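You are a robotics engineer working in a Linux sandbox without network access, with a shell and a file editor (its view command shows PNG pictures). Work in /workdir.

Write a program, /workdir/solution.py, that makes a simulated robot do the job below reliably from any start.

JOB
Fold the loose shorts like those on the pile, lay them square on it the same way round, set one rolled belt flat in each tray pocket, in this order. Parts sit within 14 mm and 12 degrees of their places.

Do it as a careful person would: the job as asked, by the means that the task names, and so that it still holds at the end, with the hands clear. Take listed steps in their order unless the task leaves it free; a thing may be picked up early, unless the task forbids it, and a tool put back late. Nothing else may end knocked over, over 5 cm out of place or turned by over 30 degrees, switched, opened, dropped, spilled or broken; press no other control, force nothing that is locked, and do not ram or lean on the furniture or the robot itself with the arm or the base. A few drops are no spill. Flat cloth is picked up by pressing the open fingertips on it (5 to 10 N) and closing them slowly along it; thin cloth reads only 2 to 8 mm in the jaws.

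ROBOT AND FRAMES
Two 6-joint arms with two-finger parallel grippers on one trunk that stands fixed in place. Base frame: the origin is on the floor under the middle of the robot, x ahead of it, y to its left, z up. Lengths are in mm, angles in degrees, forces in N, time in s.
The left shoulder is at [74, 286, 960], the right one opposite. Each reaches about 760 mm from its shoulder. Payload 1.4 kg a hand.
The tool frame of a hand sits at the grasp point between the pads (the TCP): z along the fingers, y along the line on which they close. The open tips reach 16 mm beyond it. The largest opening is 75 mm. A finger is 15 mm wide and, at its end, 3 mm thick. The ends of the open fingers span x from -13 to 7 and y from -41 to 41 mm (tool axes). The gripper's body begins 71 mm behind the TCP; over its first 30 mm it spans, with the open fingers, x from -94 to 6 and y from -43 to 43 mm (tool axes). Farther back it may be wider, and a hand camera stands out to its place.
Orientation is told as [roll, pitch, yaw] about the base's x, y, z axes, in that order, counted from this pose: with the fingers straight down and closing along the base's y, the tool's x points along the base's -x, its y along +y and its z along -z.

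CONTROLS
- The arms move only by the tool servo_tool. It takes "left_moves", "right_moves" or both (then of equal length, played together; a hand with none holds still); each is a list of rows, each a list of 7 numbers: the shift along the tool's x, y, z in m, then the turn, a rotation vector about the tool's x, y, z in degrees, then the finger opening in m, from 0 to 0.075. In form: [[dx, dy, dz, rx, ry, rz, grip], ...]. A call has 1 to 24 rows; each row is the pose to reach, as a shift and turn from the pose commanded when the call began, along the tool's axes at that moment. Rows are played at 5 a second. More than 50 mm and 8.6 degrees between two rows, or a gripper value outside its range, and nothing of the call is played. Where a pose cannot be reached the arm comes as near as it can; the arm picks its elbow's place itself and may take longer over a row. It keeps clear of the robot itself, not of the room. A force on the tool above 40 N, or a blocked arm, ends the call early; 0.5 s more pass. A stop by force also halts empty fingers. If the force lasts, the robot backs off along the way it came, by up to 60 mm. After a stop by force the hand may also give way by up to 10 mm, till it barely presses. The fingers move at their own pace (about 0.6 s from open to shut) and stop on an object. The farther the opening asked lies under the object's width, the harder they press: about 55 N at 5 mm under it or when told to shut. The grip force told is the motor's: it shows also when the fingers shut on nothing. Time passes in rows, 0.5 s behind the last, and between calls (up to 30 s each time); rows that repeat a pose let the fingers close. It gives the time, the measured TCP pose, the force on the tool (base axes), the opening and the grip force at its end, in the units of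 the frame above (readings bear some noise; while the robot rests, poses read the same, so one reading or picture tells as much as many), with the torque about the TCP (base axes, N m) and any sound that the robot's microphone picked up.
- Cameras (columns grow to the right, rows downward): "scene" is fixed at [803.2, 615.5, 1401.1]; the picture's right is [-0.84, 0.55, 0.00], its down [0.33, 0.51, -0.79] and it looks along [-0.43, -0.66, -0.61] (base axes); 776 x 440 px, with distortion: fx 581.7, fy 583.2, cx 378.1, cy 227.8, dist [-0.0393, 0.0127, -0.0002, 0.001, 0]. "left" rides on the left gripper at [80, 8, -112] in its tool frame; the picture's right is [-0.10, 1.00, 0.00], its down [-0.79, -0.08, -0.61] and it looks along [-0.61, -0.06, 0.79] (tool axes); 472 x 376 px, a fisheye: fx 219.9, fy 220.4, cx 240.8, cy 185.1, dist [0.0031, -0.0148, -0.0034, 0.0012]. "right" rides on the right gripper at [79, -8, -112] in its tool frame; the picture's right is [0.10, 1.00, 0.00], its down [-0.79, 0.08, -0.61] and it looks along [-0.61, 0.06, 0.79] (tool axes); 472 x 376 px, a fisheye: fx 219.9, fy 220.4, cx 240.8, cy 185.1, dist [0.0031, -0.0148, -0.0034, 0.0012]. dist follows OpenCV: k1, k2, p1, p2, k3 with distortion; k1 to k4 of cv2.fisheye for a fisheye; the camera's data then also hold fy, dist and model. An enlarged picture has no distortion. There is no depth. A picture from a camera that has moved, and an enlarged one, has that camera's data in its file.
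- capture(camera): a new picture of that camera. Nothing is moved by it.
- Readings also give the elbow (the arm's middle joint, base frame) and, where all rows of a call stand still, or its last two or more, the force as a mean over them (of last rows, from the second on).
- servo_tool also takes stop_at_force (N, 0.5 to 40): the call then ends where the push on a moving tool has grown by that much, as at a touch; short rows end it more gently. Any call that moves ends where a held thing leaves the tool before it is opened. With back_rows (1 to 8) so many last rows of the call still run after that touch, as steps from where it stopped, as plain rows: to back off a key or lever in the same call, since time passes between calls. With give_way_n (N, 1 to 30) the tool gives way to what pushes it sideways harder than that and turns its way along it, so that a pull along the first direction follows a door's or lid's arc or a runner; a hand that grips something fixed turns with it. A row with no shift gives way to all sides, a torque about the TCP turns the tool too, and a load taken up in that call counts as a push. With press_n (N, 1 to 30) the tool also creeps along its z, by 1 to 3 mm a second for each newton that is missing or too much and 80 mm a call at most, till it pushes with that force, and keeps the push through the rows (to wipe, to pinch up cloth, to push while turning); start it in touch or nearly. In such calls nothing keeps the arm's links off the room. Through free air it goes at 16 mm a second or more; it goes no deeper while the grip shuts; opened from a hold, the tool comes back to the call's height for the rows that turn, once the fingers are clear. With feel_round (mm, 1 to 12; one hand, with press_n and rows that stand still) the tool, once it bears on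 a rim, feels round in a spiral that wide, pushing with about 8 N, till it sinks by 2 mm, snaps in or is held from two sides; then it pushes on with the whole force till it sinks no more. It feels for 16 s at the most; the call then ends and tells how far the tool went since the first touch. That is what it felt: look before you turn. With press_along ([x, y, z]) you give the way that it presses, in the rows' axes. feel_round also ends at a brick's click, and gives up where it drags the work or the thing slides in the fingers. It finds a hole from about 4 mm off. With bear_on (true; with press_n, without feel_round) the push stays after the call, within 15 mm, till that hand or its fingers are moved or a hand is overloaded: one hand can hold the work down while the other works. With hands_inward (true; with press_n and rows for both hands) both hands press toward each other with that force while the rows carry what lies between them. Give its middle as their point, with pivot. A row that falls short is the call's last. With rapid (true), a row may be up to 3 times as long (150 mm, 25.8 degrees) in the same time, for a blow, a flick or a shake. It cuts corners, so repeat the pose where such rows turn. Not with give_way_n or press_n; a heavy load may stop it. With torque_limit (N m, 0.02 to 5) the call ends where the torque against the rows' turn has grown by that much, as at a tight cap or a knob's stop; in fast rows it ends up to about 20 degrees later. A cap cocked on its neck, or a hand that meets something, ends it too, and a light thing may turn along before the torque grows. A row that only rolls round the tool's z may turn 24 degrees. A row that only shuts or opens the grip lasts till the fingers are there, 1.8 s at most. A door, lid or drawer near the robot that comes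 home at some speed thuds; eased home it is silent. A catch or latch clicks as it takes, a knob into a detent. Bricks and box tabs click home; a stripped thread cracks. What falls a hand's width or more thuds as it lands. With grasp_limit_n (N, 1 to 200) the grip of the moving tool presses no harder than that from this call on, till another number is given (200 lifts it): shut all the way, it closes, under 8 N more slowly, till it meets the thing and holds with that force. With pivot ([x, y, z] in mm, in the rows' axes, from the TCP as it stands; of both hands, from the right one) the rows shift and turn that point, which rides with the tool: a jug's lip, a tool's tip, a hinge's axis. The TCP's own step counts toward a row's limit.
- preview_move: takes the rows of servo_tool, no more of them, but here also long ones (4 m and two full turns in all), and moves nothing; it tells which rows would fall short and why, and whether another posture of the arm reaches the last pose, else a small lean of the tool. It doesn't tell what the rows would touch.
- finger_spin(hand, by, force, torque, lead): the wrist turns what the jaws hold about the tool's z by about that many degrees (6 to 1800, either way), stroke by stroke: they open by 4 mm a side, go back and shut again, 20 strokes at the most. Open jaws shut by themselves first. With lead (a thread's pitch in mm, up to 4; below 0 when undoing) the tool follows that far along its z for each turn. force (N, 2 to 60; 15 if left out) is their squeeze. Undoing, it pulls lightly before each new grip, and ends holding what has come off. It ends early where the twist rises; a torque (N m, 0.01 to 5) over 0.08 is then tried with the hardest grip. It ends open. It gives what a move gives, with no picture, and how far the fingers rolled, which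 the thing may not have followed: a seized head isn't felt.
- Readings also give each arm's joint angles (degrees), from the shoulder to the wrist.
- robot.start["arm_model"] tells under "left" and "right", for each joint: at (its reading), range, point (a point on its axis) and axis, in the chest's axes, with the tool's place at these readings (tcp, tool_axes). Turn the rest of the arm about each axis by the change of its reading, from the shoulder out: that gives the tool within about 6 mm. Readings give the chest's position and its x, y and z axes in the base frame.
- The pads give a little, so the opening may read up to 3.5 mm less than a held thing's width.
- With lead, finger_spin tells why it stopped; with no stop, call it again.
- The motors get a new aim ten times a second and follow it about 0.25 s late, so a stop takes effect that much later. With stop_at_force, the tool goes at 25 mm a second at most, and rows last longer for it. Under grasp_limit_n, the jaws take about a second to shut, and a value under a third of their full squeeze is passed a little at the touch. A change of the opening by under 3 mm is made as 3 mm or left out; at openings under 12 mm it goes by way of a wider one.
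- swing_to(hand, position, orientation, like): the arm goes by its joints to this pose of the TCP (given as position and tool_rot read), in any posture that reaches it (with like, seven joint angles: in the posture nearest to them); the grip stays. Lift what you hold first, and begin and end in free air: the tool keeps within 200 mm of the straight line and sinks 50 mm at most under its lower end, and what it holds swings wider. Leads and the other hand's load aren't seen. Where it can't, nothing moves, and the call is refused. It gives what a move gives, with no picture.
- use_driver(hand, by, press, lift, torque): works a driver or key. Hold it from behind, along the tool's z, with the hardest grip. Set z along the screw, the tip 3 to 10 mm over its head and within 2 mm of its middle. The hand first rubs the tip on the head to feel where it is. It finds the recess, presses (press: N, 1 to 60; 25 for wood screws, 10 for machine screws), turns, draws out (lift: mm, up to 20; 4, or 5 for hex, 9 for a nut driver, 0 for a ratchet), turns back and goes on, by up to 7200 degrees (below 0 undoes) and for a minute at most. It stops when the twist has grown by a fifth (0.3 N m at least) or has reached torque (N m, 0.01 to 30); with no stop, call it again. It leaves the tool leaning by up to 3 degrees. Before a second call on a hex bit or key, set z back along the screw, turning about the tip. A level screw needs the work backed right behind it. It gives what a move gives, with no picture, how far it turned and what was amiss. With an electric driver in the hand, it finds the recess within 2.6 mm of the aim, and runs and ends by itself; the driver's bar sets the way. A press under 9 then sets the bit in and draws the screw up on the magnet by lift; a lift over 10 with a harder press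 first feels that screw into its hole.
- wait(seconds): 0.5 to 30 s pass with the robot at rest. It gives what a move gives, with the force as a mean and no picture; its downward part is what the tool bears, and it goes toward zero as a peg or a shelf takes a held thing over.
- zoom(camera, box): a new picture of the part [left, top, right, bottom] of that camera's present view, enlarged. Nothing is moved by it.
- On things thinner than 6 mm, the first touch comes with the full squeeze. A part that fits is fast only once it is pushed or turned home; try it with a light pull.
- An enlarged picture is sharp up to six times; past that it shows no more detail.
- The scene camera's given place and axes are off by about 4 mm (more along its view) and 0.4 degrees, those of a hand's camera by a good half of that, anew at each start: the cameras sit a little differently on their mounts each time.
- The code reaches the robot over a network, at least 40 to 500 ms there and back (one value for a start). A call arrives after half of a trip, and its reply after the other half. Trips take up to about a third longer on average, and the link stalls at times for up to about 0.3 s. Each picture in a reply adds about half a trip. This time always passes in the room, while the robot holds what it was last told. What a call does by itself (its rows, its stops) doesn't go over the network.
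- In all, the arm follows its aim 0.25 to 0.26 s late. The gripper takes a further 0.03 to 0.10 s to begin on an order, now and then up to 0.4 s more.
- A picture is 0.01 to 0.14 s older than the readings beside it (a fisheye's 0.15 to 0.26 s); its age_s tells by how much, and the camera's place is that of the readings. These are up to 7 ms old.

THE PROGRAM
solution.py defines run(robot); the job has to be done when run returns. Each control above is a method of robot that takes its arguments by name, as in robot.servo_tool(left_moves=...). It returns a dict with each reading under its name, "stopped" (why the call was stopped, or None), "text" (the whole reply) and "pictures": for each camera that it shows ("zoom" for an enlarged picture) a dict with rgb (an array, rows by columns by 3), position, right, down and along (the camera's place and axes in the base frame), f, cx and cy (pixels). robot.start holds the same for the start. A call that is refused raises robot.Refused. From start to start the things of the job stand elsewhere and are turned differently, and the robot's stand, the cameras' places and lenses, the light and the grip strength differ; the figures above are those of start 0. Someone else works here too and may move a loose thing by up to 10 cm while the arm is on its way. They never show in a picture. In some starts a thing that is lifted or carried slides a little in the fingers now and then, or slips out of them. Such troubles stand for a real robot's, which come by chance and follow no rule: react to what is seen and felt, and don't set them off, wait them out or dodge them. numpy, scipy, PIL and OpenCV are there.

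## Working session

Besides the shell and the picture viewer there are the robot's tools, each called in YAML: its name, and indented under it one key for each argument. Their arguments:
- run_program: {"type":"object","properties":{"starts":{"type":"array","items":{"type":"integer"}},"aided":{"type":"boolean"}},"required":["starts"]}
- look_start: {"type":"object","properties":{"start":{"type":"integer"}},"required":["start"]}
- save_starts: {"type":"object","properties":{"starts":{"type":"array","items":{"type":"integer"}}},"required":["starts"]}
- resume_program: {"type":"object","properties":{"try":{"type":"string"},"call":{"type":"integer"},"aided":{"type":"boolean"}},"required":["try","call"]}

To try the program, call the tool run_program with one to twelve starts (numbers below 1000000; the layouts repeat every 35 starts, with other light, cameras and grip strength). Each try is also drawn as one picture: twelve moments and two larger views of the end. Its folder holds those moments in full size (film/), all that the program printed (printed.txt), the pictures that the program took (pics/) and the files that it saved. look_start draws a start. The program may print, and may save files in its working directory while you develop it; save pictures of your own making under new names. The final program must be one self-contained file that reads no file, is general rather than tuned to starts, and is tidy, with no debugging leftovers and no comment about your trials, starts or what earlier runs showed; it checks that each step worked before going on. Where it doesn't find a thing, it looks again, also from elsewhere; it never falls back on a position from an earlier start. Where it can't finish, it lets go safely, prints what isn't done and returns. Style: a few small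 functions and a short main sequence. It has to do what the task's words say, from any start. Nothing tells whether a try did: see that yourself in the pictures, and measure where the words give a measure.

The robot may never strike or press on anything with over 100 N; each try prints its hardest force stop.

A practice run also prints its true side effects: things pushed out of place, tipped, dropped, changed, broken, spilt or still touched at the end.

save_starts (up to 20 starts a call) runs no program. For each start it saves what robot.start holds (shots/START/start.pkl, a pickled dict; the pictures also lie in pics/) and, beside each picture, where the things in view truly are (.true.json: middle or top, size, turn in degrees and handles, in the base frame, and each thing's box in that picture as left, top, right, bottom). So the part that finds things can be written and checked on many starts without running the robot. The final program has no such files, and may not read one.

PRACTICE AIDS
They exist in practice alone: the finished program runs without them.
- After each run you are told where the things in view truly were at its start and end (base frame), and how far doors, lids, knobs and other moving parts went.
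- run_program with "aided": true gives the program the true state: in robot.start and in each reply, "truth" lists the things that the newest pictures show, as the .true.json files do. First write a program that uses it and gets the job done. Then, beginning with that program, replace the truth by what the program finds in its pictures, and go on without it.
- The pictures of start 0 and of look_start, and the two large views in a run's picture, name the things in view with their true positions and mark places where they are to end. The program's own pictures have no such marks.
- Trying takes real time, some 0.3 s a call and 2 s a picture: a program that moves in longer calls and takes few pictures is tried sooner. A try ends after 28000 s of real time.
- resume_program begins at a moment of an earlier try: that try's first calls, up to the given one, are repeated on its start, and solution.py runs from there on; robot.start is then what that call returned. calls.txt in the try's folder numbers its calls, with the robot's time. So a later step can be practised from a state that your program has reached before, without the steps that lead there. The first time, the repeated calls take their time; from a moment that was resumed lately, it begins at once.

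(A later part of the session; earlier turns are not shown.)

View /workdir/v/a.png

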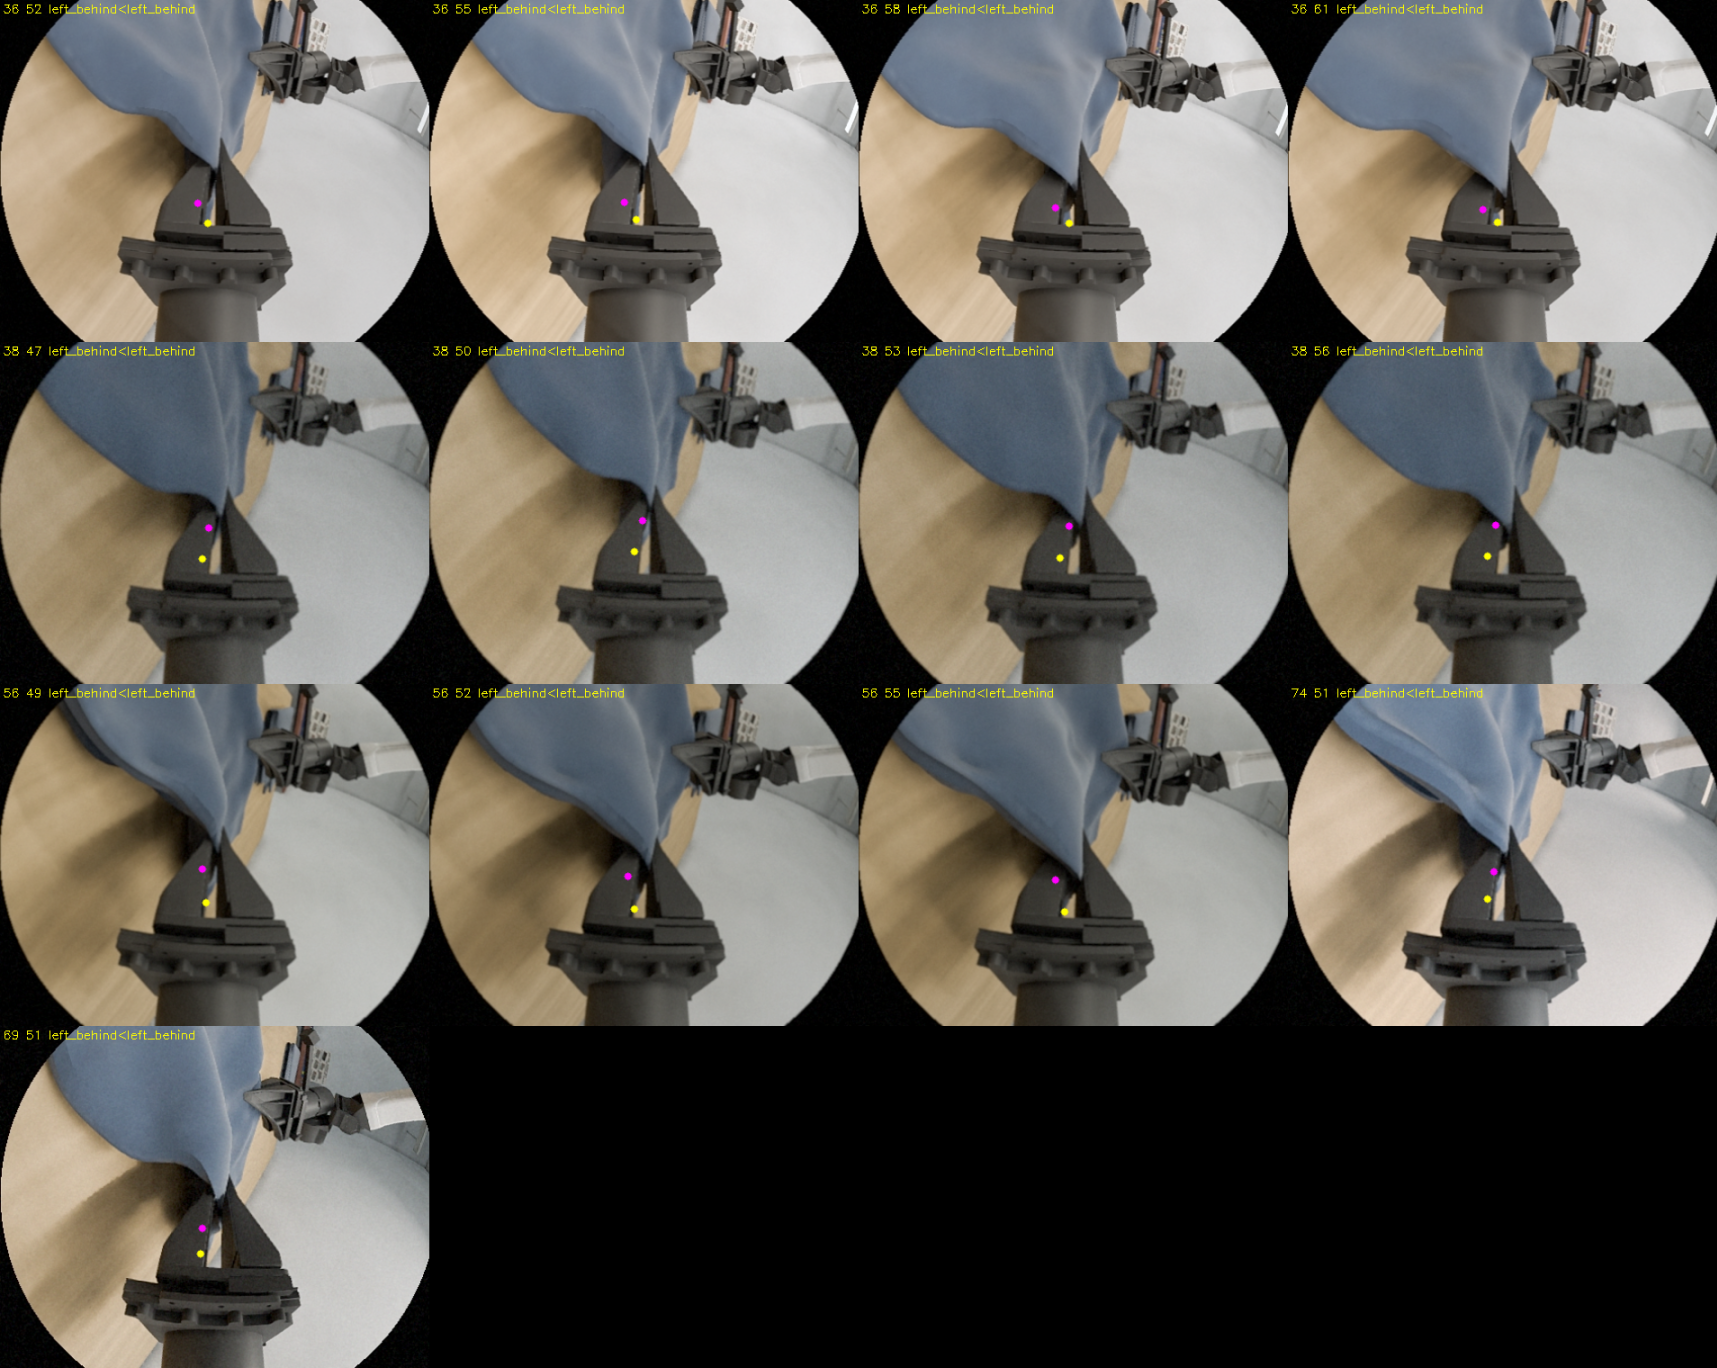

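```bash
cd /workdir; wc -l src/*; cat src/a_core.py
```

```text
  396 src/a_core.py
  206 src/b_things.py
  390 src/c_parts.py
  382 src/d_cloth.py
  160 src/e_pile.py
   32 src/f_main.py
 1566 total
"""Fold the shorts, lay them on the pile, then set one belt in each tray pocket.

Lengths are in mm, angles in degrees and forces in N, all in the base frame.
"""
from itertools import product

import cv2
import numpy as np
from scipy.interpolate import CubicSpline
from scipy.optimize import least_squares, linear_sum_assignment
from scipy.spatial.transform import Rotation

TABLE = 740.0
UP = np.array([0.0, 0.0, 1.0])
DOWN = np.diag([-1.0, 1.0, -1.0])
TIP = 16.0  # from the TCP to the fingertips
CAMERA = np.array([80, 0, -112])  # in the tool frame


class Trouble(Exception):
    """A step that could not be done."""


# ---------------------------------------------------------------- geometry

def turn(axis, angle):
    return Rotation.from_euler(axis, angle, degrees=True).as_matrix()


def spin(vector):
    return Rotation.from_rotvec(vector, degrees=True).as_matrix()


def twist(matrix):
    return Rotation.from_matrix(matrix).as_rotvec(degrees=True)


def frame(position, rotation):
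    return np.vstack([np.c_[rotation, position], [0, 0, 0, 1]])


def way(heading):
    """The level unit vector of a heading."""
    return np.array([np.cos(np.radians(heading)), np.sin(np.radians(heading)), 0.0])


def heading_of(vector):
    return np.degrees(np.arctan2(vector[1], vector[0]))


def wrap(angle, period=360):
    return (angle + period / 2) % period - period / 2


def at(point, z=TABLE):
    return np.array([point[0], point[1], z], float)


def apart(a, b):
    return np.hypot(a[0] - b[0], a[1] - b[1])


def tool(heading, tilt, roll=0):
    """Fingers down, then tilted forward along the heading and rolled."""
    return turn('z', heading) @ turn('y', -tilt) @ DOWN @ turn('z', roll)


def tips_at(point, rotation):
    """The pose that puts the lowest edge of the shut fingertips at the point."""
    return point - TIP * rotation[:, 2] + 3 * abs(rotation[2, 0]) * UP, rotation


# ---------------------------------------------------------------- arms

class Arm:
    """Kinematics of one arm, with the errors of its readings."""
    STIFFNESS = np.radians([80, 80, 80, 10, 10, 10])  # N m per degree
    MARGINS = np.array([[3, 3, 25, 4, 8, 3], [-3, -3, -6, -4, -8, -3]]).T

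    def __init__(self, model, chest):
        used = [i for i, (low, high) in enumerate(model['range']) if high > low]
        self.used, self.zero = used, np.array(model['at'])[used]
        self.limits = np.array(model['range'])[used] + self.MARGINS
        self.points = np.array(model['point'])[used] + chest
        self.axes = np.array(model['axis'])[used]
        self.axes /= np.linalg.norm(self.axes, axis=1)[:, None]
        self.screws = np.zeros((6, 4, 4))
        self.screws[:, :3, :3] = np.cross(np.eye(3), self.axes[:, None])
        self.screws[:, :3, 3] = np.cross(self.points, self.axes)
        self.tool = frame(np.add(model['tcp'], chest), spin(twist(np.transpose(model['tool_axes']))))
        self.base = self.points[0]
        self.errors = np.zeros(15)  # joint offsets, joint sag per N m, shift of the whole arm

    def forward(self, q):
        """Tool frame, joint axes and points on them, for one or many postures."""
        a = np.radians(q - self.zero)[..., None, None]
        links = np.eye(4) + np.sin(a) * self.screws + (1 - np.cos(a)) * (self.screws @ self.screws)
        for i in range(1, 6):
            links[..., i, :, :] = links[..., i - 1, :, :] @ links[..., i, :, :]
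        axes = (links[..., :3, :3] @ self.axes[..., None])[..., 0]
        points = (links[..., :3, :3] @ self.points[..., None])[..., 0] + links[..., :3, 3]
        return links[..., 5, :, :] @ self.tool, axes, points

    def weight_torques(self, q):
        pose, axes, points = self.forward(q)
        joints = np.moveaxis(points, -2, 0)
        masses = [(2, (joints[1] + joints[2]) / 2, 1.3), (3, (joints[2] + joints[3]) / 2, 1.0),
                  (4, joints[4], 0.45), (6, (pose @ [6, 0, -110, 1])[..., :3], 0.86)]
        return sum((np.arange(6) < carriers) * -9.81e-3 * kg
                   * np.cross(axes, middle[..., None, :] - points)[..., 2]
                   for carriers, middle, kg in masses)

    def play(self, q):
        """How far the joints truly lie from their readings."""
        return self.errors[:6] + self.errors[6:12] * self.weight_torques(q)

    def correction(self, q):
        """The transform from poses as read to true poses."""
        change = self.forward(q + self.play(q))[0] @ np.linalg.inv(self.forward(q)[0])
        return frame(self.errors[12:], np.eye(3)) @ change

    def solve(self, position, rotation, q):
        """True joint angles at the position, turned as near to the rotation as the limits allow."""
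        low, high = (self.limits + self.play(q)[:, None]).T
        q, position = np.clip(q, low, high), position - self.errors[12:]
        for _ in range(60):
            pose, axes, points = self.forward(q)
            miss = np.r_[position - pose[:3, 3], 25 * np.radians(twist(rotation @ pose[:3, :3].T))]
            jacobian = np.r_[np.cross(axes, pose[:3, 3] - points).T, 25 * axes.T]
            free = np.ones(6, bool)
            for _ in range(3):
                part = jacobian * free
                step = np.degrees(np.linalg.solve(part.T @ part + 20 * np.eye(6), part.T @ miss))
                free &= ~((q <= low) & (step < 0) | (q >= high) & (step > 0))
            q, before = np.clip(q + step / max(1, abs(step).max() / 10), low, high), q
            if abs(q - before).max() < 0.05:
                break
        return q

    def command(self, q, push):
        """The pose to order so that the arm stands at q and pushes down with that force, clear of its stand."""
        pose, axes, points = self.forward(q)
        lever = (pose @ [0, 0, TIP, 1])[:3] - points
        bend = -push * np.cross(axes, lever)[:, 2] / 1000 / self.STIFFNESS
        pose = self.forward(q - self.play(q) + bend)[0]
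        x, _, z, _ = pose @ [*CAMERA, 1]
        pose[0, 3] += max(0, min(194 - x, 3 * (895 - z)))
        return pose

    def bearing(self, point):
        return heading_of(point[:2] - self.base[:2])

    def radius(self, point):
        return apart(point, self.base)

    def posture(self, position, rotation):
        facing = self.bearing(position) * self.axes[0, 2]
        return self.solve(position, rotation, np.array([facing, 30, 70, 40, 90, 0]))

    def shortfall(self, position, rotation):
        """How far a pose is out of reach, in mm plus degrees."""
        pose = self.forward(self.posture(position, rotation))[0]
        return (np.linalg.norm(pose[:3, 3] + self.errors[12:] - position)
                + np.linalg.norm(twist(rotation @ pose[:3, :3].T)))

    def stretch(self, position, rotation):
        """By how many degrees the elbow is straighter than keeps the arm steady in the air."""
        return max(0, 52 - self.posture(position, rotation)[2])

    def tilt_for(self, point, least=10):
        """The outward tilt of the fingers that reaches a point on the table."""
        return max(least, np.interp(self.radius(point), [330, 450, 510, 570, 630, 690, 730, 750], [-20, 0, 12, 25, 38, 52, 62, 74]))


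class Hand(Arm):
    """An arm with what it has been told."""

    def __init__(self, name, start):
        super().__init__(start['arm_model'][name], np.array(start['chest position']))
        self.name, self.side = name, 1 if name == 'left' else -1
        self.trim, self.load, self.grip = np.zeros(3), 0.0, 75.0
        self.read(start)
        self.restart()

    def read(self, reply):
        self.q = np.array(reply[self.name + '_joint angles'])[self.used]
        rotation = turn('xyz', reply[self.name + '_tool_rot']) @ DOWN
        self.reading = frame(reply[self.name + '_position'], rotation)
        self.width = reply[self.name + '_gripper_width']

    def pose(self):
        pose = self.correction(self.q) @ self.reading
        return pose[:3, 3], pose[:3, :3]

    def restart(self):
        """Plan on from where the hand stands."""
        self.goal, self.push, self.trim = self.pose(), 0.0, np.zeros(3)
        self.ordered = self.forward(self.q)[0]

    def rows(self, path):
        """servo_tool rows for a list of (position, rotation, opening, push)."""
        q, start, rows = self.q, self.ordered, []
        for position, rotation, grip, push in path:
            q = self.solve(position + self.trim, rotation, q)
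            step = np.linalg.inv(self.ordered) @ self.command(q, push)
            shift, roll = step[:3, 3], twist(step[:3, :3])
            share = 1 / max(1, np.linalg.norm(shift) / 49.5, np.linalg.norm(roll) / 8.5)
            self.ordered = self.ordered @ frame(shift * share, spin(roll * share))
            row = np.linalg.inv(start) @ self.ordered
            rows.append([*(row[:3, 3] / 1000).tolist(), *twist(row[:3, :3]).tolist(), float(grip) / 1000])
            self.goal, self.grip, self.push = (position, rotation), grip, push
        return rows


def between(a, b, share):
    """A path point part of the way from a to b."""
    rotation = a[1] @ spin(twist(a[1].T @ b[1]) * share)
    return (a[0] + (b[0] - a[0]) * share, rotation, *(np.add(a[2:], np.subtract(b[2:], a[2:]) * share)))


def waypoints(hand, targets, push):
    """Targets are (position, rotation[, opening]); None keeps the value before."""
    points = [(*hand.goal, hand.grip, hand.push)]
    for target in targets if isinstance(targets, list) else [targets]:
        given = (*target, None)[:3]
        points.append((*(old if new is None else np.asarray(new, float)
                         for old, new in zip(points[-1], given)), push - hand.load))
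    return points


class Rig:
    """The robot: two hands and three cameras."""

    def __init__(self, robot):
        self.robot = robot
        self.left, self.right = self.hands = Hand('left', robot.start), Hand('right', robot.start)
        self.mounts = {name: np.zeros(6) for name in ('left', 'right', 'scene')}
        self.scores, self.wood = np.zeros(48), {}

    def call(self, control, **arguments):
        reply = getattr(self.robot, control)(**arguments)
        for hand in self.hands:
            if hand.name + '_position' in reply:
                hand.read(reply)
        return reply

    def move(self, targets, step=44, rows=1, hold=0, push=0, load=None):
        """Take each hand through its targets, in step. Tells whether all rows were played."""
        for hand in targets:
            hand.load = hand.load if load is None else load
        points = [waypoints(hand, targets[hand], push) for hand in targets]
        path = []
        for start, end in zip(zip(*points), list(zip(*points))[1:]):
            count = max(max(np.linalg.norm(b[0] - a[0]) / step, np.linalg.norm(twist(a[1].T @ b[1])) / 7.8)
                        for a, b in zip(start, end))
            count = max(rows, int(np.ceil(count)))
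            path += [[between(a, b, (i + 1) / count) for a, b in zip(start, end)] for i in range(count)]
        path += path[-1:] * hold
        for first in range(0, len(path), 24):
            part = zip(targets, zip(*path[first:first + 24]))
            reply = self.call('servo_tool', **{hand.name + '_moves': hand.rows(own) for hand, own in part})
            if reply['stopped'] or any('out of reach' in key for key in reply):
                for hand in targets:
                    hand.restart()
                return False
        return True

    def settle(self, *hands, within=2.0):
        """Order away what the soft joints leave between the hands and their goals."""
        for _ in range(3):
            misses = [hand.goal[0] - hand.pose()[0] for hand in hands]
            if np.linalg.norm(misses, axis=1).max() < within:
                return
            for hand, miss in zip(hands, misses):
                hand.trim = np.clip(hand.trim + 0.8 * miss, -40, 40)
            self.move({hand: (None, None) for hand in hands}, rows=2)

    def swing(self, hand, q):
        """Go to true joint angles by the joints, which also renews the ordered pose."""
        pose = hand.command(q, 0)
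        like = np.zeros(7)
        like[hand.used] = q
        angles = Rotation.from_matrix(pose[:3, :3] @ DOWN).as_euler('xyz', degrees=True)
        try:
            reply = self.call('swing_to', hand=hand.name, position=pose[:3, 3].tolist(),
                              orientation=angles.tolist(), like=like.tolist())
        except self.robot.Refused:
            return False
        hand.restart()
        if not reply['stopped']:
            goal = hand.forward(q)[0]
            hand.ordered, hand.goal = pose, (goal[:3, 3] + hand.errors[12:], goal[:3, :3])
        return not reply['stopped']

    def rest(self, *hands):
        """Lift the hands and swing them aside, out of each other's way."""
        rises = {hand: (at(hand.goal[0], max(hand.goal[0][2], 930)), None) for hand in hands}
        self.move(rises, load=0)
        for hand in hands:
            heading = 45 if hand is self.left else -25
            pose = at(hand.base + 330 * way(heading), 1080), tool(heading, 25)
            if not self.swing(hand, hand.posture(*pose)):
                self.move({hand: pose})

    def look(self, hand=None, box=None):
        """A picture from a hand's camera, or from the scene camera; enlarged if a box is given."""
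        name = hand.name if hand else 'scene'
        for _ in range(6):
            before = np.array([each.q for each in self.hands])
            self.call('wait', seconds=0.5)
            if abs(before - [each.q for each in self.hands]).max() < 1:
                break
        reply = self.call('zoom', camera=name, box=box) if box else self.call('capture', camera=name)
        view = View(self, hand, reply['pictures']['zoom' if box else name])
        if name not in self.wood:
            self.wood[name] = view.wood_colour()
        return view


# ---------------------------------------------------------------- pictures

class View:
    """A picture with its camera's corrected place."""

    def __init__(self, rig, hand, picture):
        self.rig, self.hand, self.name = rig, hand, hand.name if hand else 'scene'
        self.rgb, self.dist = picture['rgb'], picture.get('dist')
        self.fisheye = picture.get('model') == 'fisheye'
        self.focus = np.array([picture['f'], picture.get('fy', picture['f'])])
        self.centre = np.array([picture['cx'], picture['cy']])
        self.told = frame(picture['position'], np.transpose([picture[key] for key in ('right', 'down', 'along')]))
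        self.q, self.opening = (hand.q, hand.width) if hand else (None, None)
        self.correct()

    def correct(self):
        mount = self.rig.mounts[self.name]
        pose = self.told @ frame(mount[3:], spin(mount[:3]))
        if self.hand:
            pose = self.hand.correction(self.q) @ pose
        self.eye, self.axes = pose[:3, 3], pose[:3, :3]

    def bend(self, radius):
        """The lens's radial factor."""
        k = np.zeros(4) if self.dist is None else self.dist
        terms = k if self.fisheye else k[:2]
        return 1 + sum(term * radius ** (2 * i + 2) for i, term in enumerate(terms))

    def pixels(self, points):
        local = (np.asarray(points, float) - self.eye) @ self.axes
        side = np.hypot(local[..., 0], local[..., 1]) + 1e-9
        radius = np.arctan2(side, local[..., 2])
        radius = np.minimum(radius, 1.4) if self.fisheye else np.tan(np.minimum(radius, 1.1))
        return local[..., :2] * (radius * self.bend(radius) / side)[..., None] * self.focus + self.centre

    def rays(self, pixels):
        flat = (np.asarray(pixels, float) - self.centre) / self.focus
        radius = seen = np.hypot(flat[..., 0], flat[..., 1]) + 1e-9
        for _ in range(6):
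            radius = seen / self.bend(radius)
        angle = radius if self.fisheye else np.arctan(radius)
        local = np.concatenate([flat * (np.sin(angle) / seen)[..., None], np.cos(angle)[..., None]], -1)
        return local @ self.axes.T

    def on_plane(self, pixels, z=TABLE):
        rays = self.rays(pixels)
        return self.eye + rays * ((z - self.eye[2]) / np.minimum(rays[..., 2:], -0.05))

    def clear(self, pixels):
        """Which pixels lie in the picture and beside the camera's own gripper."""
        u, v = pixels[..., 0], pixels[..., 1]
        height, width = self.rgb.shape[:2]
        inside = (u > 2) & (v > 2) & (u < width - 3) & (v < height - 3)
        if not self.fisheye:
            return inside
        across = abs(u - self.centre[0] + 3 - self.hand.side * 0.1 * (v - 160))
        gap = 0.8 * self.opening
        finger = (v > 142) & (across < gap + np.minimum(16 + 0.8 * (v - 148), 118 - 0.6 * gap))
        opening = (v < 255) & (across < gap - 18)
        return inside & (np.hypot(u - self.centre[0], v - self.centre[1]) < 228) & (~finger | opening)

    def logs(self):
        return np.log(cv2.GaussianBlur(self.rgb.astype(np.float32), (0, 0), 0.6) + 4)

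    def wood_colour(self):
        """The colour of the bare table: the brighter part of what is seen in front of the robot."""
        x, y = np.meshgrid(np.arange(330, 800, 8.0), np.arange(-300, 600, 8.0))
        pixels = self.pixels(np.dstack([x, y, 0 * x + TABLE]))
        u, v = pixels[self.clear(pixels)].astype(int).T
        colours = self.logs()[v, u]
        light = colours.mean(1)
        return np.median(colours[light > np.percentile(light, 85) - 0.25], axis=0)

    def colours(self):
        """Lightness, redness and yellowness, each as a log ratio to the bare table."""
        red, green, blue = np.moveaxis(self.logs() - self.rig.wood[self.name], 2, 0)
        return (red + green + blue) / 3, red - green, green - blue
```

```bash
cd /workdir; cat src/d_cloth.py
```

```text
# ---------------------------------------------------------------- cloth in pictures

SIGHT = np.array([-0.61, 0.0, 0.79])  # where a hand's camera looks, in the tool frame
WAIST = 364  # between the hands when they hold the waist's corners
PILE_TOP = TABLE + 32
SKEW = 7
TRIES = 3


def overlook(rig, hand, point, distance):
    """A picture of a point from as nearly straight above as the arm gets."""
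    for tilt in range(0, 75, 5):
        rotation = tool(hand.bearing(point), tilt, 105 * hand.side)
        ray = spin(28 * np.cross(UP, rotation @ SIGHT) / np.hypot(*(rotation @ SIGHT)[:2])) @ rotation @ SIGHT
        pose = point - distance * ray - rotation @ CAMERA, rotation
        if hand.shortfall(*pose) < 3 and hand.stretch(*pose) < 7:
            break
    rig.move({hand: (at(hand.goal[0], max(hand.goal[0][2], 930)), None, 0)})
    rig.swing(hand, hand.posture(*pose))
    rig.move({hand: pose})
    return rig.look(hand)


def pieces(mask):
    """Outlines of the pieces of cloth in a mask, from right to left."""
    count, labels = cv2.connectedComponents(opened(mask, 20).astype(np.uint8))
    gaps = np.array([BENCH.clearance(labels != i) for i in range(1, count)])
    masks = [mask & (gap == gaps.min(0)) & (gap < 60) for gap in gaps]
    found = [BENCH.points(outline) for own in masks for outline in outlines(own, 5000)]
    return sorted(found, key=lambda outline: outline[:, 1].mean())


def middle_of(outline):
    moments = cv2.moments(outline.astype(np.float32))
    return at(np.array([moments['m10'], moments['m01']]) / moments['m00'])


def corner(outline, heading):
    """The point of an outline that lies farthest along a heading."""
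    return at(outline[(outline @ way(heading)[:2]).argmax()])


def rim(outline, point, heading):
    """Where the line from a point along a heading leaves the outline."""
    along, across = ((outline - point[:2]) @ turn('z', heading)[:2, :2]).T
    return at(point) + along[abs(across) < abs(across).min() + 5].max() * way(heading)


def crotch_of(outline):
    """The bottom of the outline's deepest notch."""
    cells = BENCH.cells(outline)
    notches = cv2.convexityDefects(cells, cv2.convexHull(cells, returnPoints=False))[:, 0]
    return at(outline[notches[notches[:, 3].argmax(), 2]])


def gap_at(outline, point, heading):
    """Middle and width of the gap between the legs at the point."""
    along, across = ((outline - point[:2]) @ turn('z', heading)[:2, :2]).T
    near = across[abs(along) < 4]
    left, right = near[near > 0].min(initial=100), near[near < 0].max(initial=-100)
    return at(point) + (left + right) / 2 * way(heading + 90), left - right


def outline_in(world, views, middle, z):
    """The outline of the cloth that the views show about the middle."""
    mask = (vote(views, z, is_cloth) > 0.5) & (~world.pile_area | (apart(middle, world.pile) < 100))
    found = [BENCH.points(outline) for outline in outlines(mask, 1500)]
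    if not found:
        raise Trouble('the shorts were lost from sight')
    return min(found, key=lambda outline: apart(middle_of(outline), middle))


def sight_shorts(rig, world, middle, z=TABLE + 4):
    """The outline of the shorts lying about the middle, seen from both hands."""
    rig.move({hand: (at((350, middle[1] + 190 * hand.side), 1010), tool(0, 5), 0) for hand in rig.hands}, hold=1)
    return outline_in(world, [rig.look(hand) for hand in rig.hands], middle, z)


def find_loose_corner(rig, world):
    """The other corner of the waist, and the heading from there to the corner that the left hand holds."""
    held = rig.left.pose()[0]
    rig.move({rig.right: (at(held + [-280, -220, 0], 1000), tool(0, 5), 0)}, hold=1)
    outline = outline_in(world, [rig.look(rig.right)], held - [300, 0, 0], TABLE + 5)
    tip = corner(outline[np.linalg.norm(outline - held[:2], axis=1) < 385], -115)
    return tip, heading_of(held - tip)


def find_cloth(rig, world):
    """Find the heap and, to its left, the pile."""
    rig.rest(*rig.hands)
    views = [rig.look()] + [peek(rig, rig.left, at((470, y)), 330) for y in (150, 480, 800)]
    found = pieces(vote(views, TABLE + 20, is_cloth) > 0.6)
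    if len(found) < 2:
        raise Trouble('the shorts and the pile were not both found')
    world.heap, world.pile = middle_of(found[0]), middle_of(found[-1])
    world.pile_area = BENCH.clearance(~BENCH.fill(found[-1])) < 8


def peeping_corner(outline):
    """The tip of a flat corner that peeps out beside a flap on a heap's far side, and its seam's heading; or None."""
    cells, middle, corners = BENCH.cells(outline), middle_of(outline), []
    for *ends, bottom, depth in cv2.convexityDefects(cells, cv2.convexHull(cells, returnPoints=False))[:, 0]:
        flap, tip = sorted(outline[ends], key=lambda end: end[1])
        if depth * BENCH.cell / 256 > 9 and abs(heading_of(tip - middle[:2])) < 55 and apart(tip, outline[bottom]) < 30:
            corners.append((apart(tip, outline[bottom]), at(tip), (heading_of(flap - tip) + 196) % 360))
    return min(corners, key=lambda found: found[0])[1:] if corners else None


def find_tab(rig, world):
    """The corner of the waist that shows in the heap, and the heading of its side seam."""
    rig.rest(rig.left)
    tabs = []
    for offset in ((100, 20, 0), (120, 45, 0), (120, -10, 0), (80, 40, 0), (140, 20, 0)):
        view = overlook(rig, rig.left, world.heap + offset, 300)
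        tab = peeping_corner(outline_in(world, [view], world.heap, TABLE + 3))
        for other in tabs if tab else []:
            if apart(tab[0], other[0]) < 5:
                return (tab[0] + other[0]) / 2, (tab[1] + other[1]) / 2
        tabs += [tab] if tab else []
    raise Trouble('no corner of the waist shows')


# ---------------------------------------------------------------- handling cloth

def holds(hand):
    return 1 < hand.width < 15


def check_hold(*hands):
    if not all(map(holds, hands)):
        raise Trouble('the shorts slipped out of the fingers')


def shut(rig, targets, **how):
    """Shut the fingers; cloth that shifts between them may end the first call early."""
    return rig.move(targets, **how) or rig.move(targets, **how)


def pinch(rig, hand, point, rotation, opening):
    """Press the open fingertips on flat cloth and shut them slowly. Tells whether they hold it."""
    position, _ = tips_at(at(point, TABLE + 1), rotation)
    rig.move({hand: (position + 150 * UP, rotation, opening)}, load=0)
    if lower(rig, hand, (position, rotation)) and rig.move({hand: (position - 4 * UP, None)}, rows=7, push=7):
        shut(rig, {hand: (None, None, 0)}, rows=7, hold=2, push=7)
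    rig.move({hand: (position + 15 * UP, None)}, rows=4)
    hand.trim = np.zeros(3)
    return holds(hand)


def reaching(hand, point, heading):
    """The most upright tool, closing across the heading, that reaches a point on the table."""
    rotations = [tool(heading, tilt) for tilt in range(6, 48, 2)]
    beyond = point + 8 * way(hand.bearing(point))
    return next((rotation for rotation in rotations if hand.shortfall(*tips_at(beyond, rotation)) < 1), rotations[-1])


def leaning(hand, point, heading, least):
    """The pose at the point with jaws that close across the heading, leaned outward as far as the reach needs."""
    outward = way(hand.bearing(point))
    poses = [tips_at(point, spin(np.cross(outward, UP) * lean) @ tool(heading, 0)) for lean in range(least, 86, 5)]
    return next((pose for pose in poses if hand.shortfall(pose[0] + 12 * outward, pose[1]) < 1), poses[-1])


def lean_on(heading, side, bank, tilt):
    """Jaws that close across the heading, banked toward its left (side 1) or right and tilted along it."""
    return turn('z', heading) @ turn('x', side * bank) @ tool(0, tilt)


def edge_poses(edges, inside, height, opening):
    """Targets with each hand's lower fingertip so far inside its edge, given as (point, rotation), and so high."""
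    targets = {}
    for hand, (point, rotation) in edges.items():
        down = -np.sign(rotation[2, 1]) * rotation[:, 1]
        inward = -at(down, 0) / np.hypot(*down[:2])
        tip = TIP * rotation[:, 2] + (opening / 2 + 2) * down - 4 * abs(rotation[2, 0]) * UP
        targets[hand] = point + height * UP + inside * inward - tip, rotation, opening
    return targets


def scoop(rig, edges, opening, depth):
    """Feel for the table, slide the lower fingers under the edges and grip. Tells whether all hands hold cloth."""
    def poses(inside, height, width=opening):
        return edge_poses(edges, inside, height, width)

    if not (rig.move(poses(-22, 90), load=0) and rig.move(poses(-22, 25), hold=1)):
        return False
    rig.settle(*edges)
    rig.move(poses(-22, -3), rows=5, hold=1, push=3)
    for hand, (point, _) in edges.items():
        hand.trim[2] += np.clip(hand.pose()[0][2] - hand.goal[0][2] - 3 + point[2] - TABLE, -4, 3)
    rig.move(poses(-22, 0), rows=2)
    for height in (0, 3, 6):  # a fingertip that sticks on the table comes free higher up
        slid = rig.move(poses(depth, height), rows=3 if height else 8, hold=1)
        if slid and all(apart(hand.goal[0], hand.pose()[0]) < 12 for hand in edges):
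            break
    shut(rig, poses(depth, 3, 0), rows=4, hold=2)
    rig.move(poses(depth - 10, 20, 0), rows=3)
    for hand in edges:
        hand.trim = np.zeros(3)
    return all(2.4 < hand.width < 20 for hand in edges)


def withdraw(rig, edges, opening):
    """Lay the edges down again and take the fingers out from under them."""
    rig.move(edge_poses(edges, 15, 12, 0))
    rig.move(edge_poses(edges, 15, 8, opening), rows=3, hold=1)
    rig.move(edge_poses(edges, -35, 15, opening), rows=4)
    rig.move(edge_poses(edges, -35, 130, opening))


def left_behind(rig, hand, edge):
    """Lift an edge and look under it. Tells whether a layer has stayed on the table."""
    rig.move(edge_poses({hand: edge}, 50, 75, 0), step=25, hold=1)
    view = rig.look(hand)
    inward = way(heading_of(edge[1][:, 2]))
    patch = [at(edge[0]) + a * inward - b * edge[1][:, 0] for a in range(40, 66, 5) for b in range(0, 26, 5)]
    u, v = view.pixels(patch).astype(int).T
    return is_cloth(*view.colours())[v, u].mean() > 0.5


# ---------------------------------------------------------------- spreading and folding

def hang_up(rig, world):
    """The left hand lifts the shorts by a corner of the waist, so that they fall open."""
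    left = rig.left
    for _ in range(TRIES):
        tip, seam = find_tab(rig, world)
        point = tip + 10 * way(seam) + 7 * way(seam + 90)
        if pinch(rig, left, point, tool(seam - 90, left.tilt_for(point, 16) + 4), 36):
            break
    else:
        raise Trouble('the corner of the waist could not be pinched')
    y = np.clip(world.waist[1] + 100, 90, 170)
    rig.move({left: (at(tip, 850), tool(seam - 90, 40))}, step=25, load=1)
    rig.move({left: [((520, (tip[1] + y) / 2, 1100), tool(-15, 70, -45)), ((450, y, 1420), tool(-15, 105, -50))]},
             hold=2, load=3.5)
    check_hold(left)


def draw_out(rig, world):
    """The left hand draws the hanging shorts forward along the table, the waist's edge on their right."""
    left, y = rig.left, np.clip(world.waist[1] + 100, 90, 170)
    end = np.array([700, y, 775])
    rig.move({left: [((330, y, 1290), tool(-15, 85, -55)), ((330, y, 1130), tool(-15, 55, -60))]}, step=30, load=2.5)
    rig.move({left: [((520, y, 880), tool(-15, 40, -60)), (end, tool(-15, left.tilt_for(end), -60))]}, step=30, load=0.5)
    check_hold(left)


def catch_corner(rig, world):
    """The right hand pinches the other corner of the waist."""
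    right = rig.right
    for _ in range(TRIES):
        tip, edge = find_loose_corner(rig, world)
        point = tip + 9 * way(edge) + 10 * way(edge + 95)
        if pinch(rig, right, point, tool(edge, right.tilt_for(point, 26) + 4), 36):
            return
        rise(rig, right, 120)
    raise Trouble('the second corner of the waist could not be pinched')


def lay_out(rig, world):
    """Both hands lift the shorts by the waist, draw them forward over the table's edge and let go."""
    far, y = world.waist[:2]

    def poses(hand, stations):
        path = []
        for x, z, tilt in stations:
            point = np.array([x, y + hand.side * WAIST / 2, z])
            heading = np.clip(hand.bearing(point), -45, 55)
            path.append((point, tool(heading, max(tilt, hand.tilt_for(point) - 3), max(-90, heading - 90))))
        return path

    back = [(430, 1000, 45), (300, 1225, 62), (215, 1215, 60)]
    forth = [(215, 1180, 57), (far - 260, 990, 35), (far - 30, 790, 35), (far, 762, 35)]
    rig.move({hand: poses(hand, back) for hand in rig.hands}, step=30, hold=3, load=1.8)
    rig.move({hand: poses(hand, forth) for hand in rig.hands}, step=30, hold=1, load=0)
    check_hold(*rig.hands)
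    rig.move({hand: (None, None, 25) for hand in rig.hands}, hold=1)
    rig.move({hand: (hand.goal[0] + [5, -4 * hand.side, 90], None) for hand in rig.hands})


def find_spine(rig, world):
    """Where to pinch the waist's middle and the two inseams, a little right of the line between them."""
    outline = sight_shorts(rig, world, world.waist - [230, 0, 0])
    crotch, hips = crotch_of(outline), world.waist - [70, 0, 0]
    middle = (rim(outline, hips, 90) + rim(outline, hips, -90)) / 2
    heading = heading_of(middle - crotch)
    gaps = [gap_at(outline, crotch - s * way(heading), heading) for s in range(30, 125, 5)]
    nearest = max(world.edge + 25, 325, middle[1] + 165)
    gap = [gaps[0][0], *(point for point, width in gaps if width < 58 and point[0] > nearest)][-1]
    heading = heading_of(middle - gap)
    rig.rest(rig.right)
    top = rim(outline_in(world, [overlook(rig, rig.left, hips, 300)], hips, TABLE + 4), middle, heading)
    rig.rest(rig.left)
    return top - 24 * way(heading) - 9 * way(heading + 90), gap, heading


def take_spine(rig, world):
    """The right hand draws the legs together and pinches both inseams; the left one pinches the waist's middle."""
    left, right = rig.hands
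    top, gap, heading = find_spine(rig, world)
    rotation = reaching(right, gap, heading)
    pinch(rig, right, gap, rotation, 75)
    for _ in range(TRIES):
        rig.move({right: (None, None, 30)}, hold=1)
        if pinch(rig, right, gap - 7 * way(heading + 90), rotation, 72) and right.width > 2.5:
            break
    else:
        raise Trouble('the inseams could not be pinched')
    rig.move({right: leaning(right, at(gap, TABLE + 22), heading, 50)})
    if not any(pinch(rig, left, top, reaching(left, top, heading), 65) for _ in range(TRIES)):
        raise Trouble('the waist could not be pinched')
    world.spine = top, gap


def fold_along(rig, world):
    """Lift the shorts by their middle line, so that the halves hang together, and draw them onto the table."""
    span, heading = apart(*world.spine) - 4, 18
    end = at((335 + span * way(heading)[0], world.waist[1] + 205), 0)

    def ends(stations):
        return [(end + top, end - span * way(heading) + gap) for top, gap in stations]

    def paths(pairs):
        left, right = [], []
        for top, gap in pairs:
            gap, along = top + (gap - top) * span / np.linalg.norm(gap - top), heading_of(top - gap)
            left.append(leaning(rig.left, top, along, 25))
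            right.append(leaning(rig.right, gap, along, int(np.interp(rig.right.radius(gap), [250, 400], [20, 45]))))
        return {rig.left: left, rig.right: right}

    up = [((-20, -248, 1000), (0, -276, 980)), ((-45, -302, 1120), (-10, -366, 1050))]
    down = [((-45, -302, 1080), (-10, -366, 1000)), ((-35, -302, 1020), (-7, -250, 950)),
            ((-20, -295, 895), (-4, -185, 885)), ((-12, -185, 858), (-3, -110, 825)),
            ((-5, -70, 778), (0, -40, 772)), ((0, 0, 758), (0, 0, 758))]
    up, down = paths([[at(point, 830) for point in world.spine]] + ends(up)), paths(ends(down))
    rig.move(up, step=30, hold=4, load=1.8)
    rig.move({hand: down[hand][:2] for hand in rig.hands}, step=25, hold=2, load=1)
    rig.move({hand: down[hand][2:] for hand in rig.hands}, step=25, hold=1, load=0)
    check_hold(*rig.hands)
    rig.move({hand: (None, None, 25) for hand in rig.hands}, hold=1)
    rig.move({hand: (hand.goal[0] + [0, 20 * hand.side, 165 + 35 * hand.side], None) for hand in rig.hands})
    world.half = at(end), heading


def take_middle(rig, world):
    """Both hands take the halved shorts by their edges, half way along."""
    top, heading = world.half
    station = top - 110 * way(heading + 90) - 226 * way(heading)
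    heading -= SKEW
    for depth in (28, 34, 40, 40):
        rig.rest(rig.right)
        outline = sight_shorts(rig, world, station, TABLE + 6)
        edges = {hand: (rim(outline, station, heading + 90 * hand.side) + hover * UP,
                        lean_on(heading - yaw, -hand.side, bank, 0))
                 for hand, hover, yaw, bank in zip(rig.hands, (2, -1), (-6, 12), (54, 66))}
        if scoop(rig, edges, 45, depth) and not left_behind(rig, rig.right, edges[rig.right]):
            world.breadth = apart(*(point for point, _ in edges.values())) + 42 - 2 * depth
            return
        withdraw(rig, edges, 45)
    raise Trouble('the halved shorts could not be taken up')


def fold_across(rig, world):
    """Lift the halved shorts by their middle and lay them down again, the waist on top."""
    end = at((390, np.clip(world.pile[1] - 540, min(world.waist[1] - 30, 150), 150)), 0)

    def poses(hand, stations):
        return [(end + [x, (world.breadth / 2 + out) * hand.side, z], lean_on(hand.side * yaw, -hand.side, bank, tilt))
                for x, out, z, bank, yaw, tilt in stations]

    up = [(100, 0, 900, 65, 15, 0), (230, 0, 1020, 75, 30, 0), (290, 0, 1030, 80, 35, 0)]
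    down = [(280, 0, 990, 80, 35, 0), (230, 0, 950, 75, 25, 0), (75, 0, 800, 60, 5, 15),
            (35, 0, 775, 55, 0, 20), (0, 0, 770, 55, 0, 20)]
    away = [(-5, 60, 795, 55, 0, 20), (-5, 80, 850, 55, 0, 20), (-5, 80, 930, 30, 0, 10)]
    rig.move({hand: (at(hand.goal[0], 880), None) for hand in rig.hands}, step=30, load=1)
    rig.move({hand: poses(hand, up) for hand in rig.hands}, step=30, hold=3, load=1.8)
    rig.move({hand: poses(hand, down) for hand in rig.hands}, step=25, hold=1, load=0)
    check_hold(*rig.hands)
    rig.move({hand: (None, None, 20) for hand in rig.hands}, hold=1)
    rig.move({hand: poses(hand, away) for hand in rig.hands})
    world.packet = at(end + [110, -15, 0])
```

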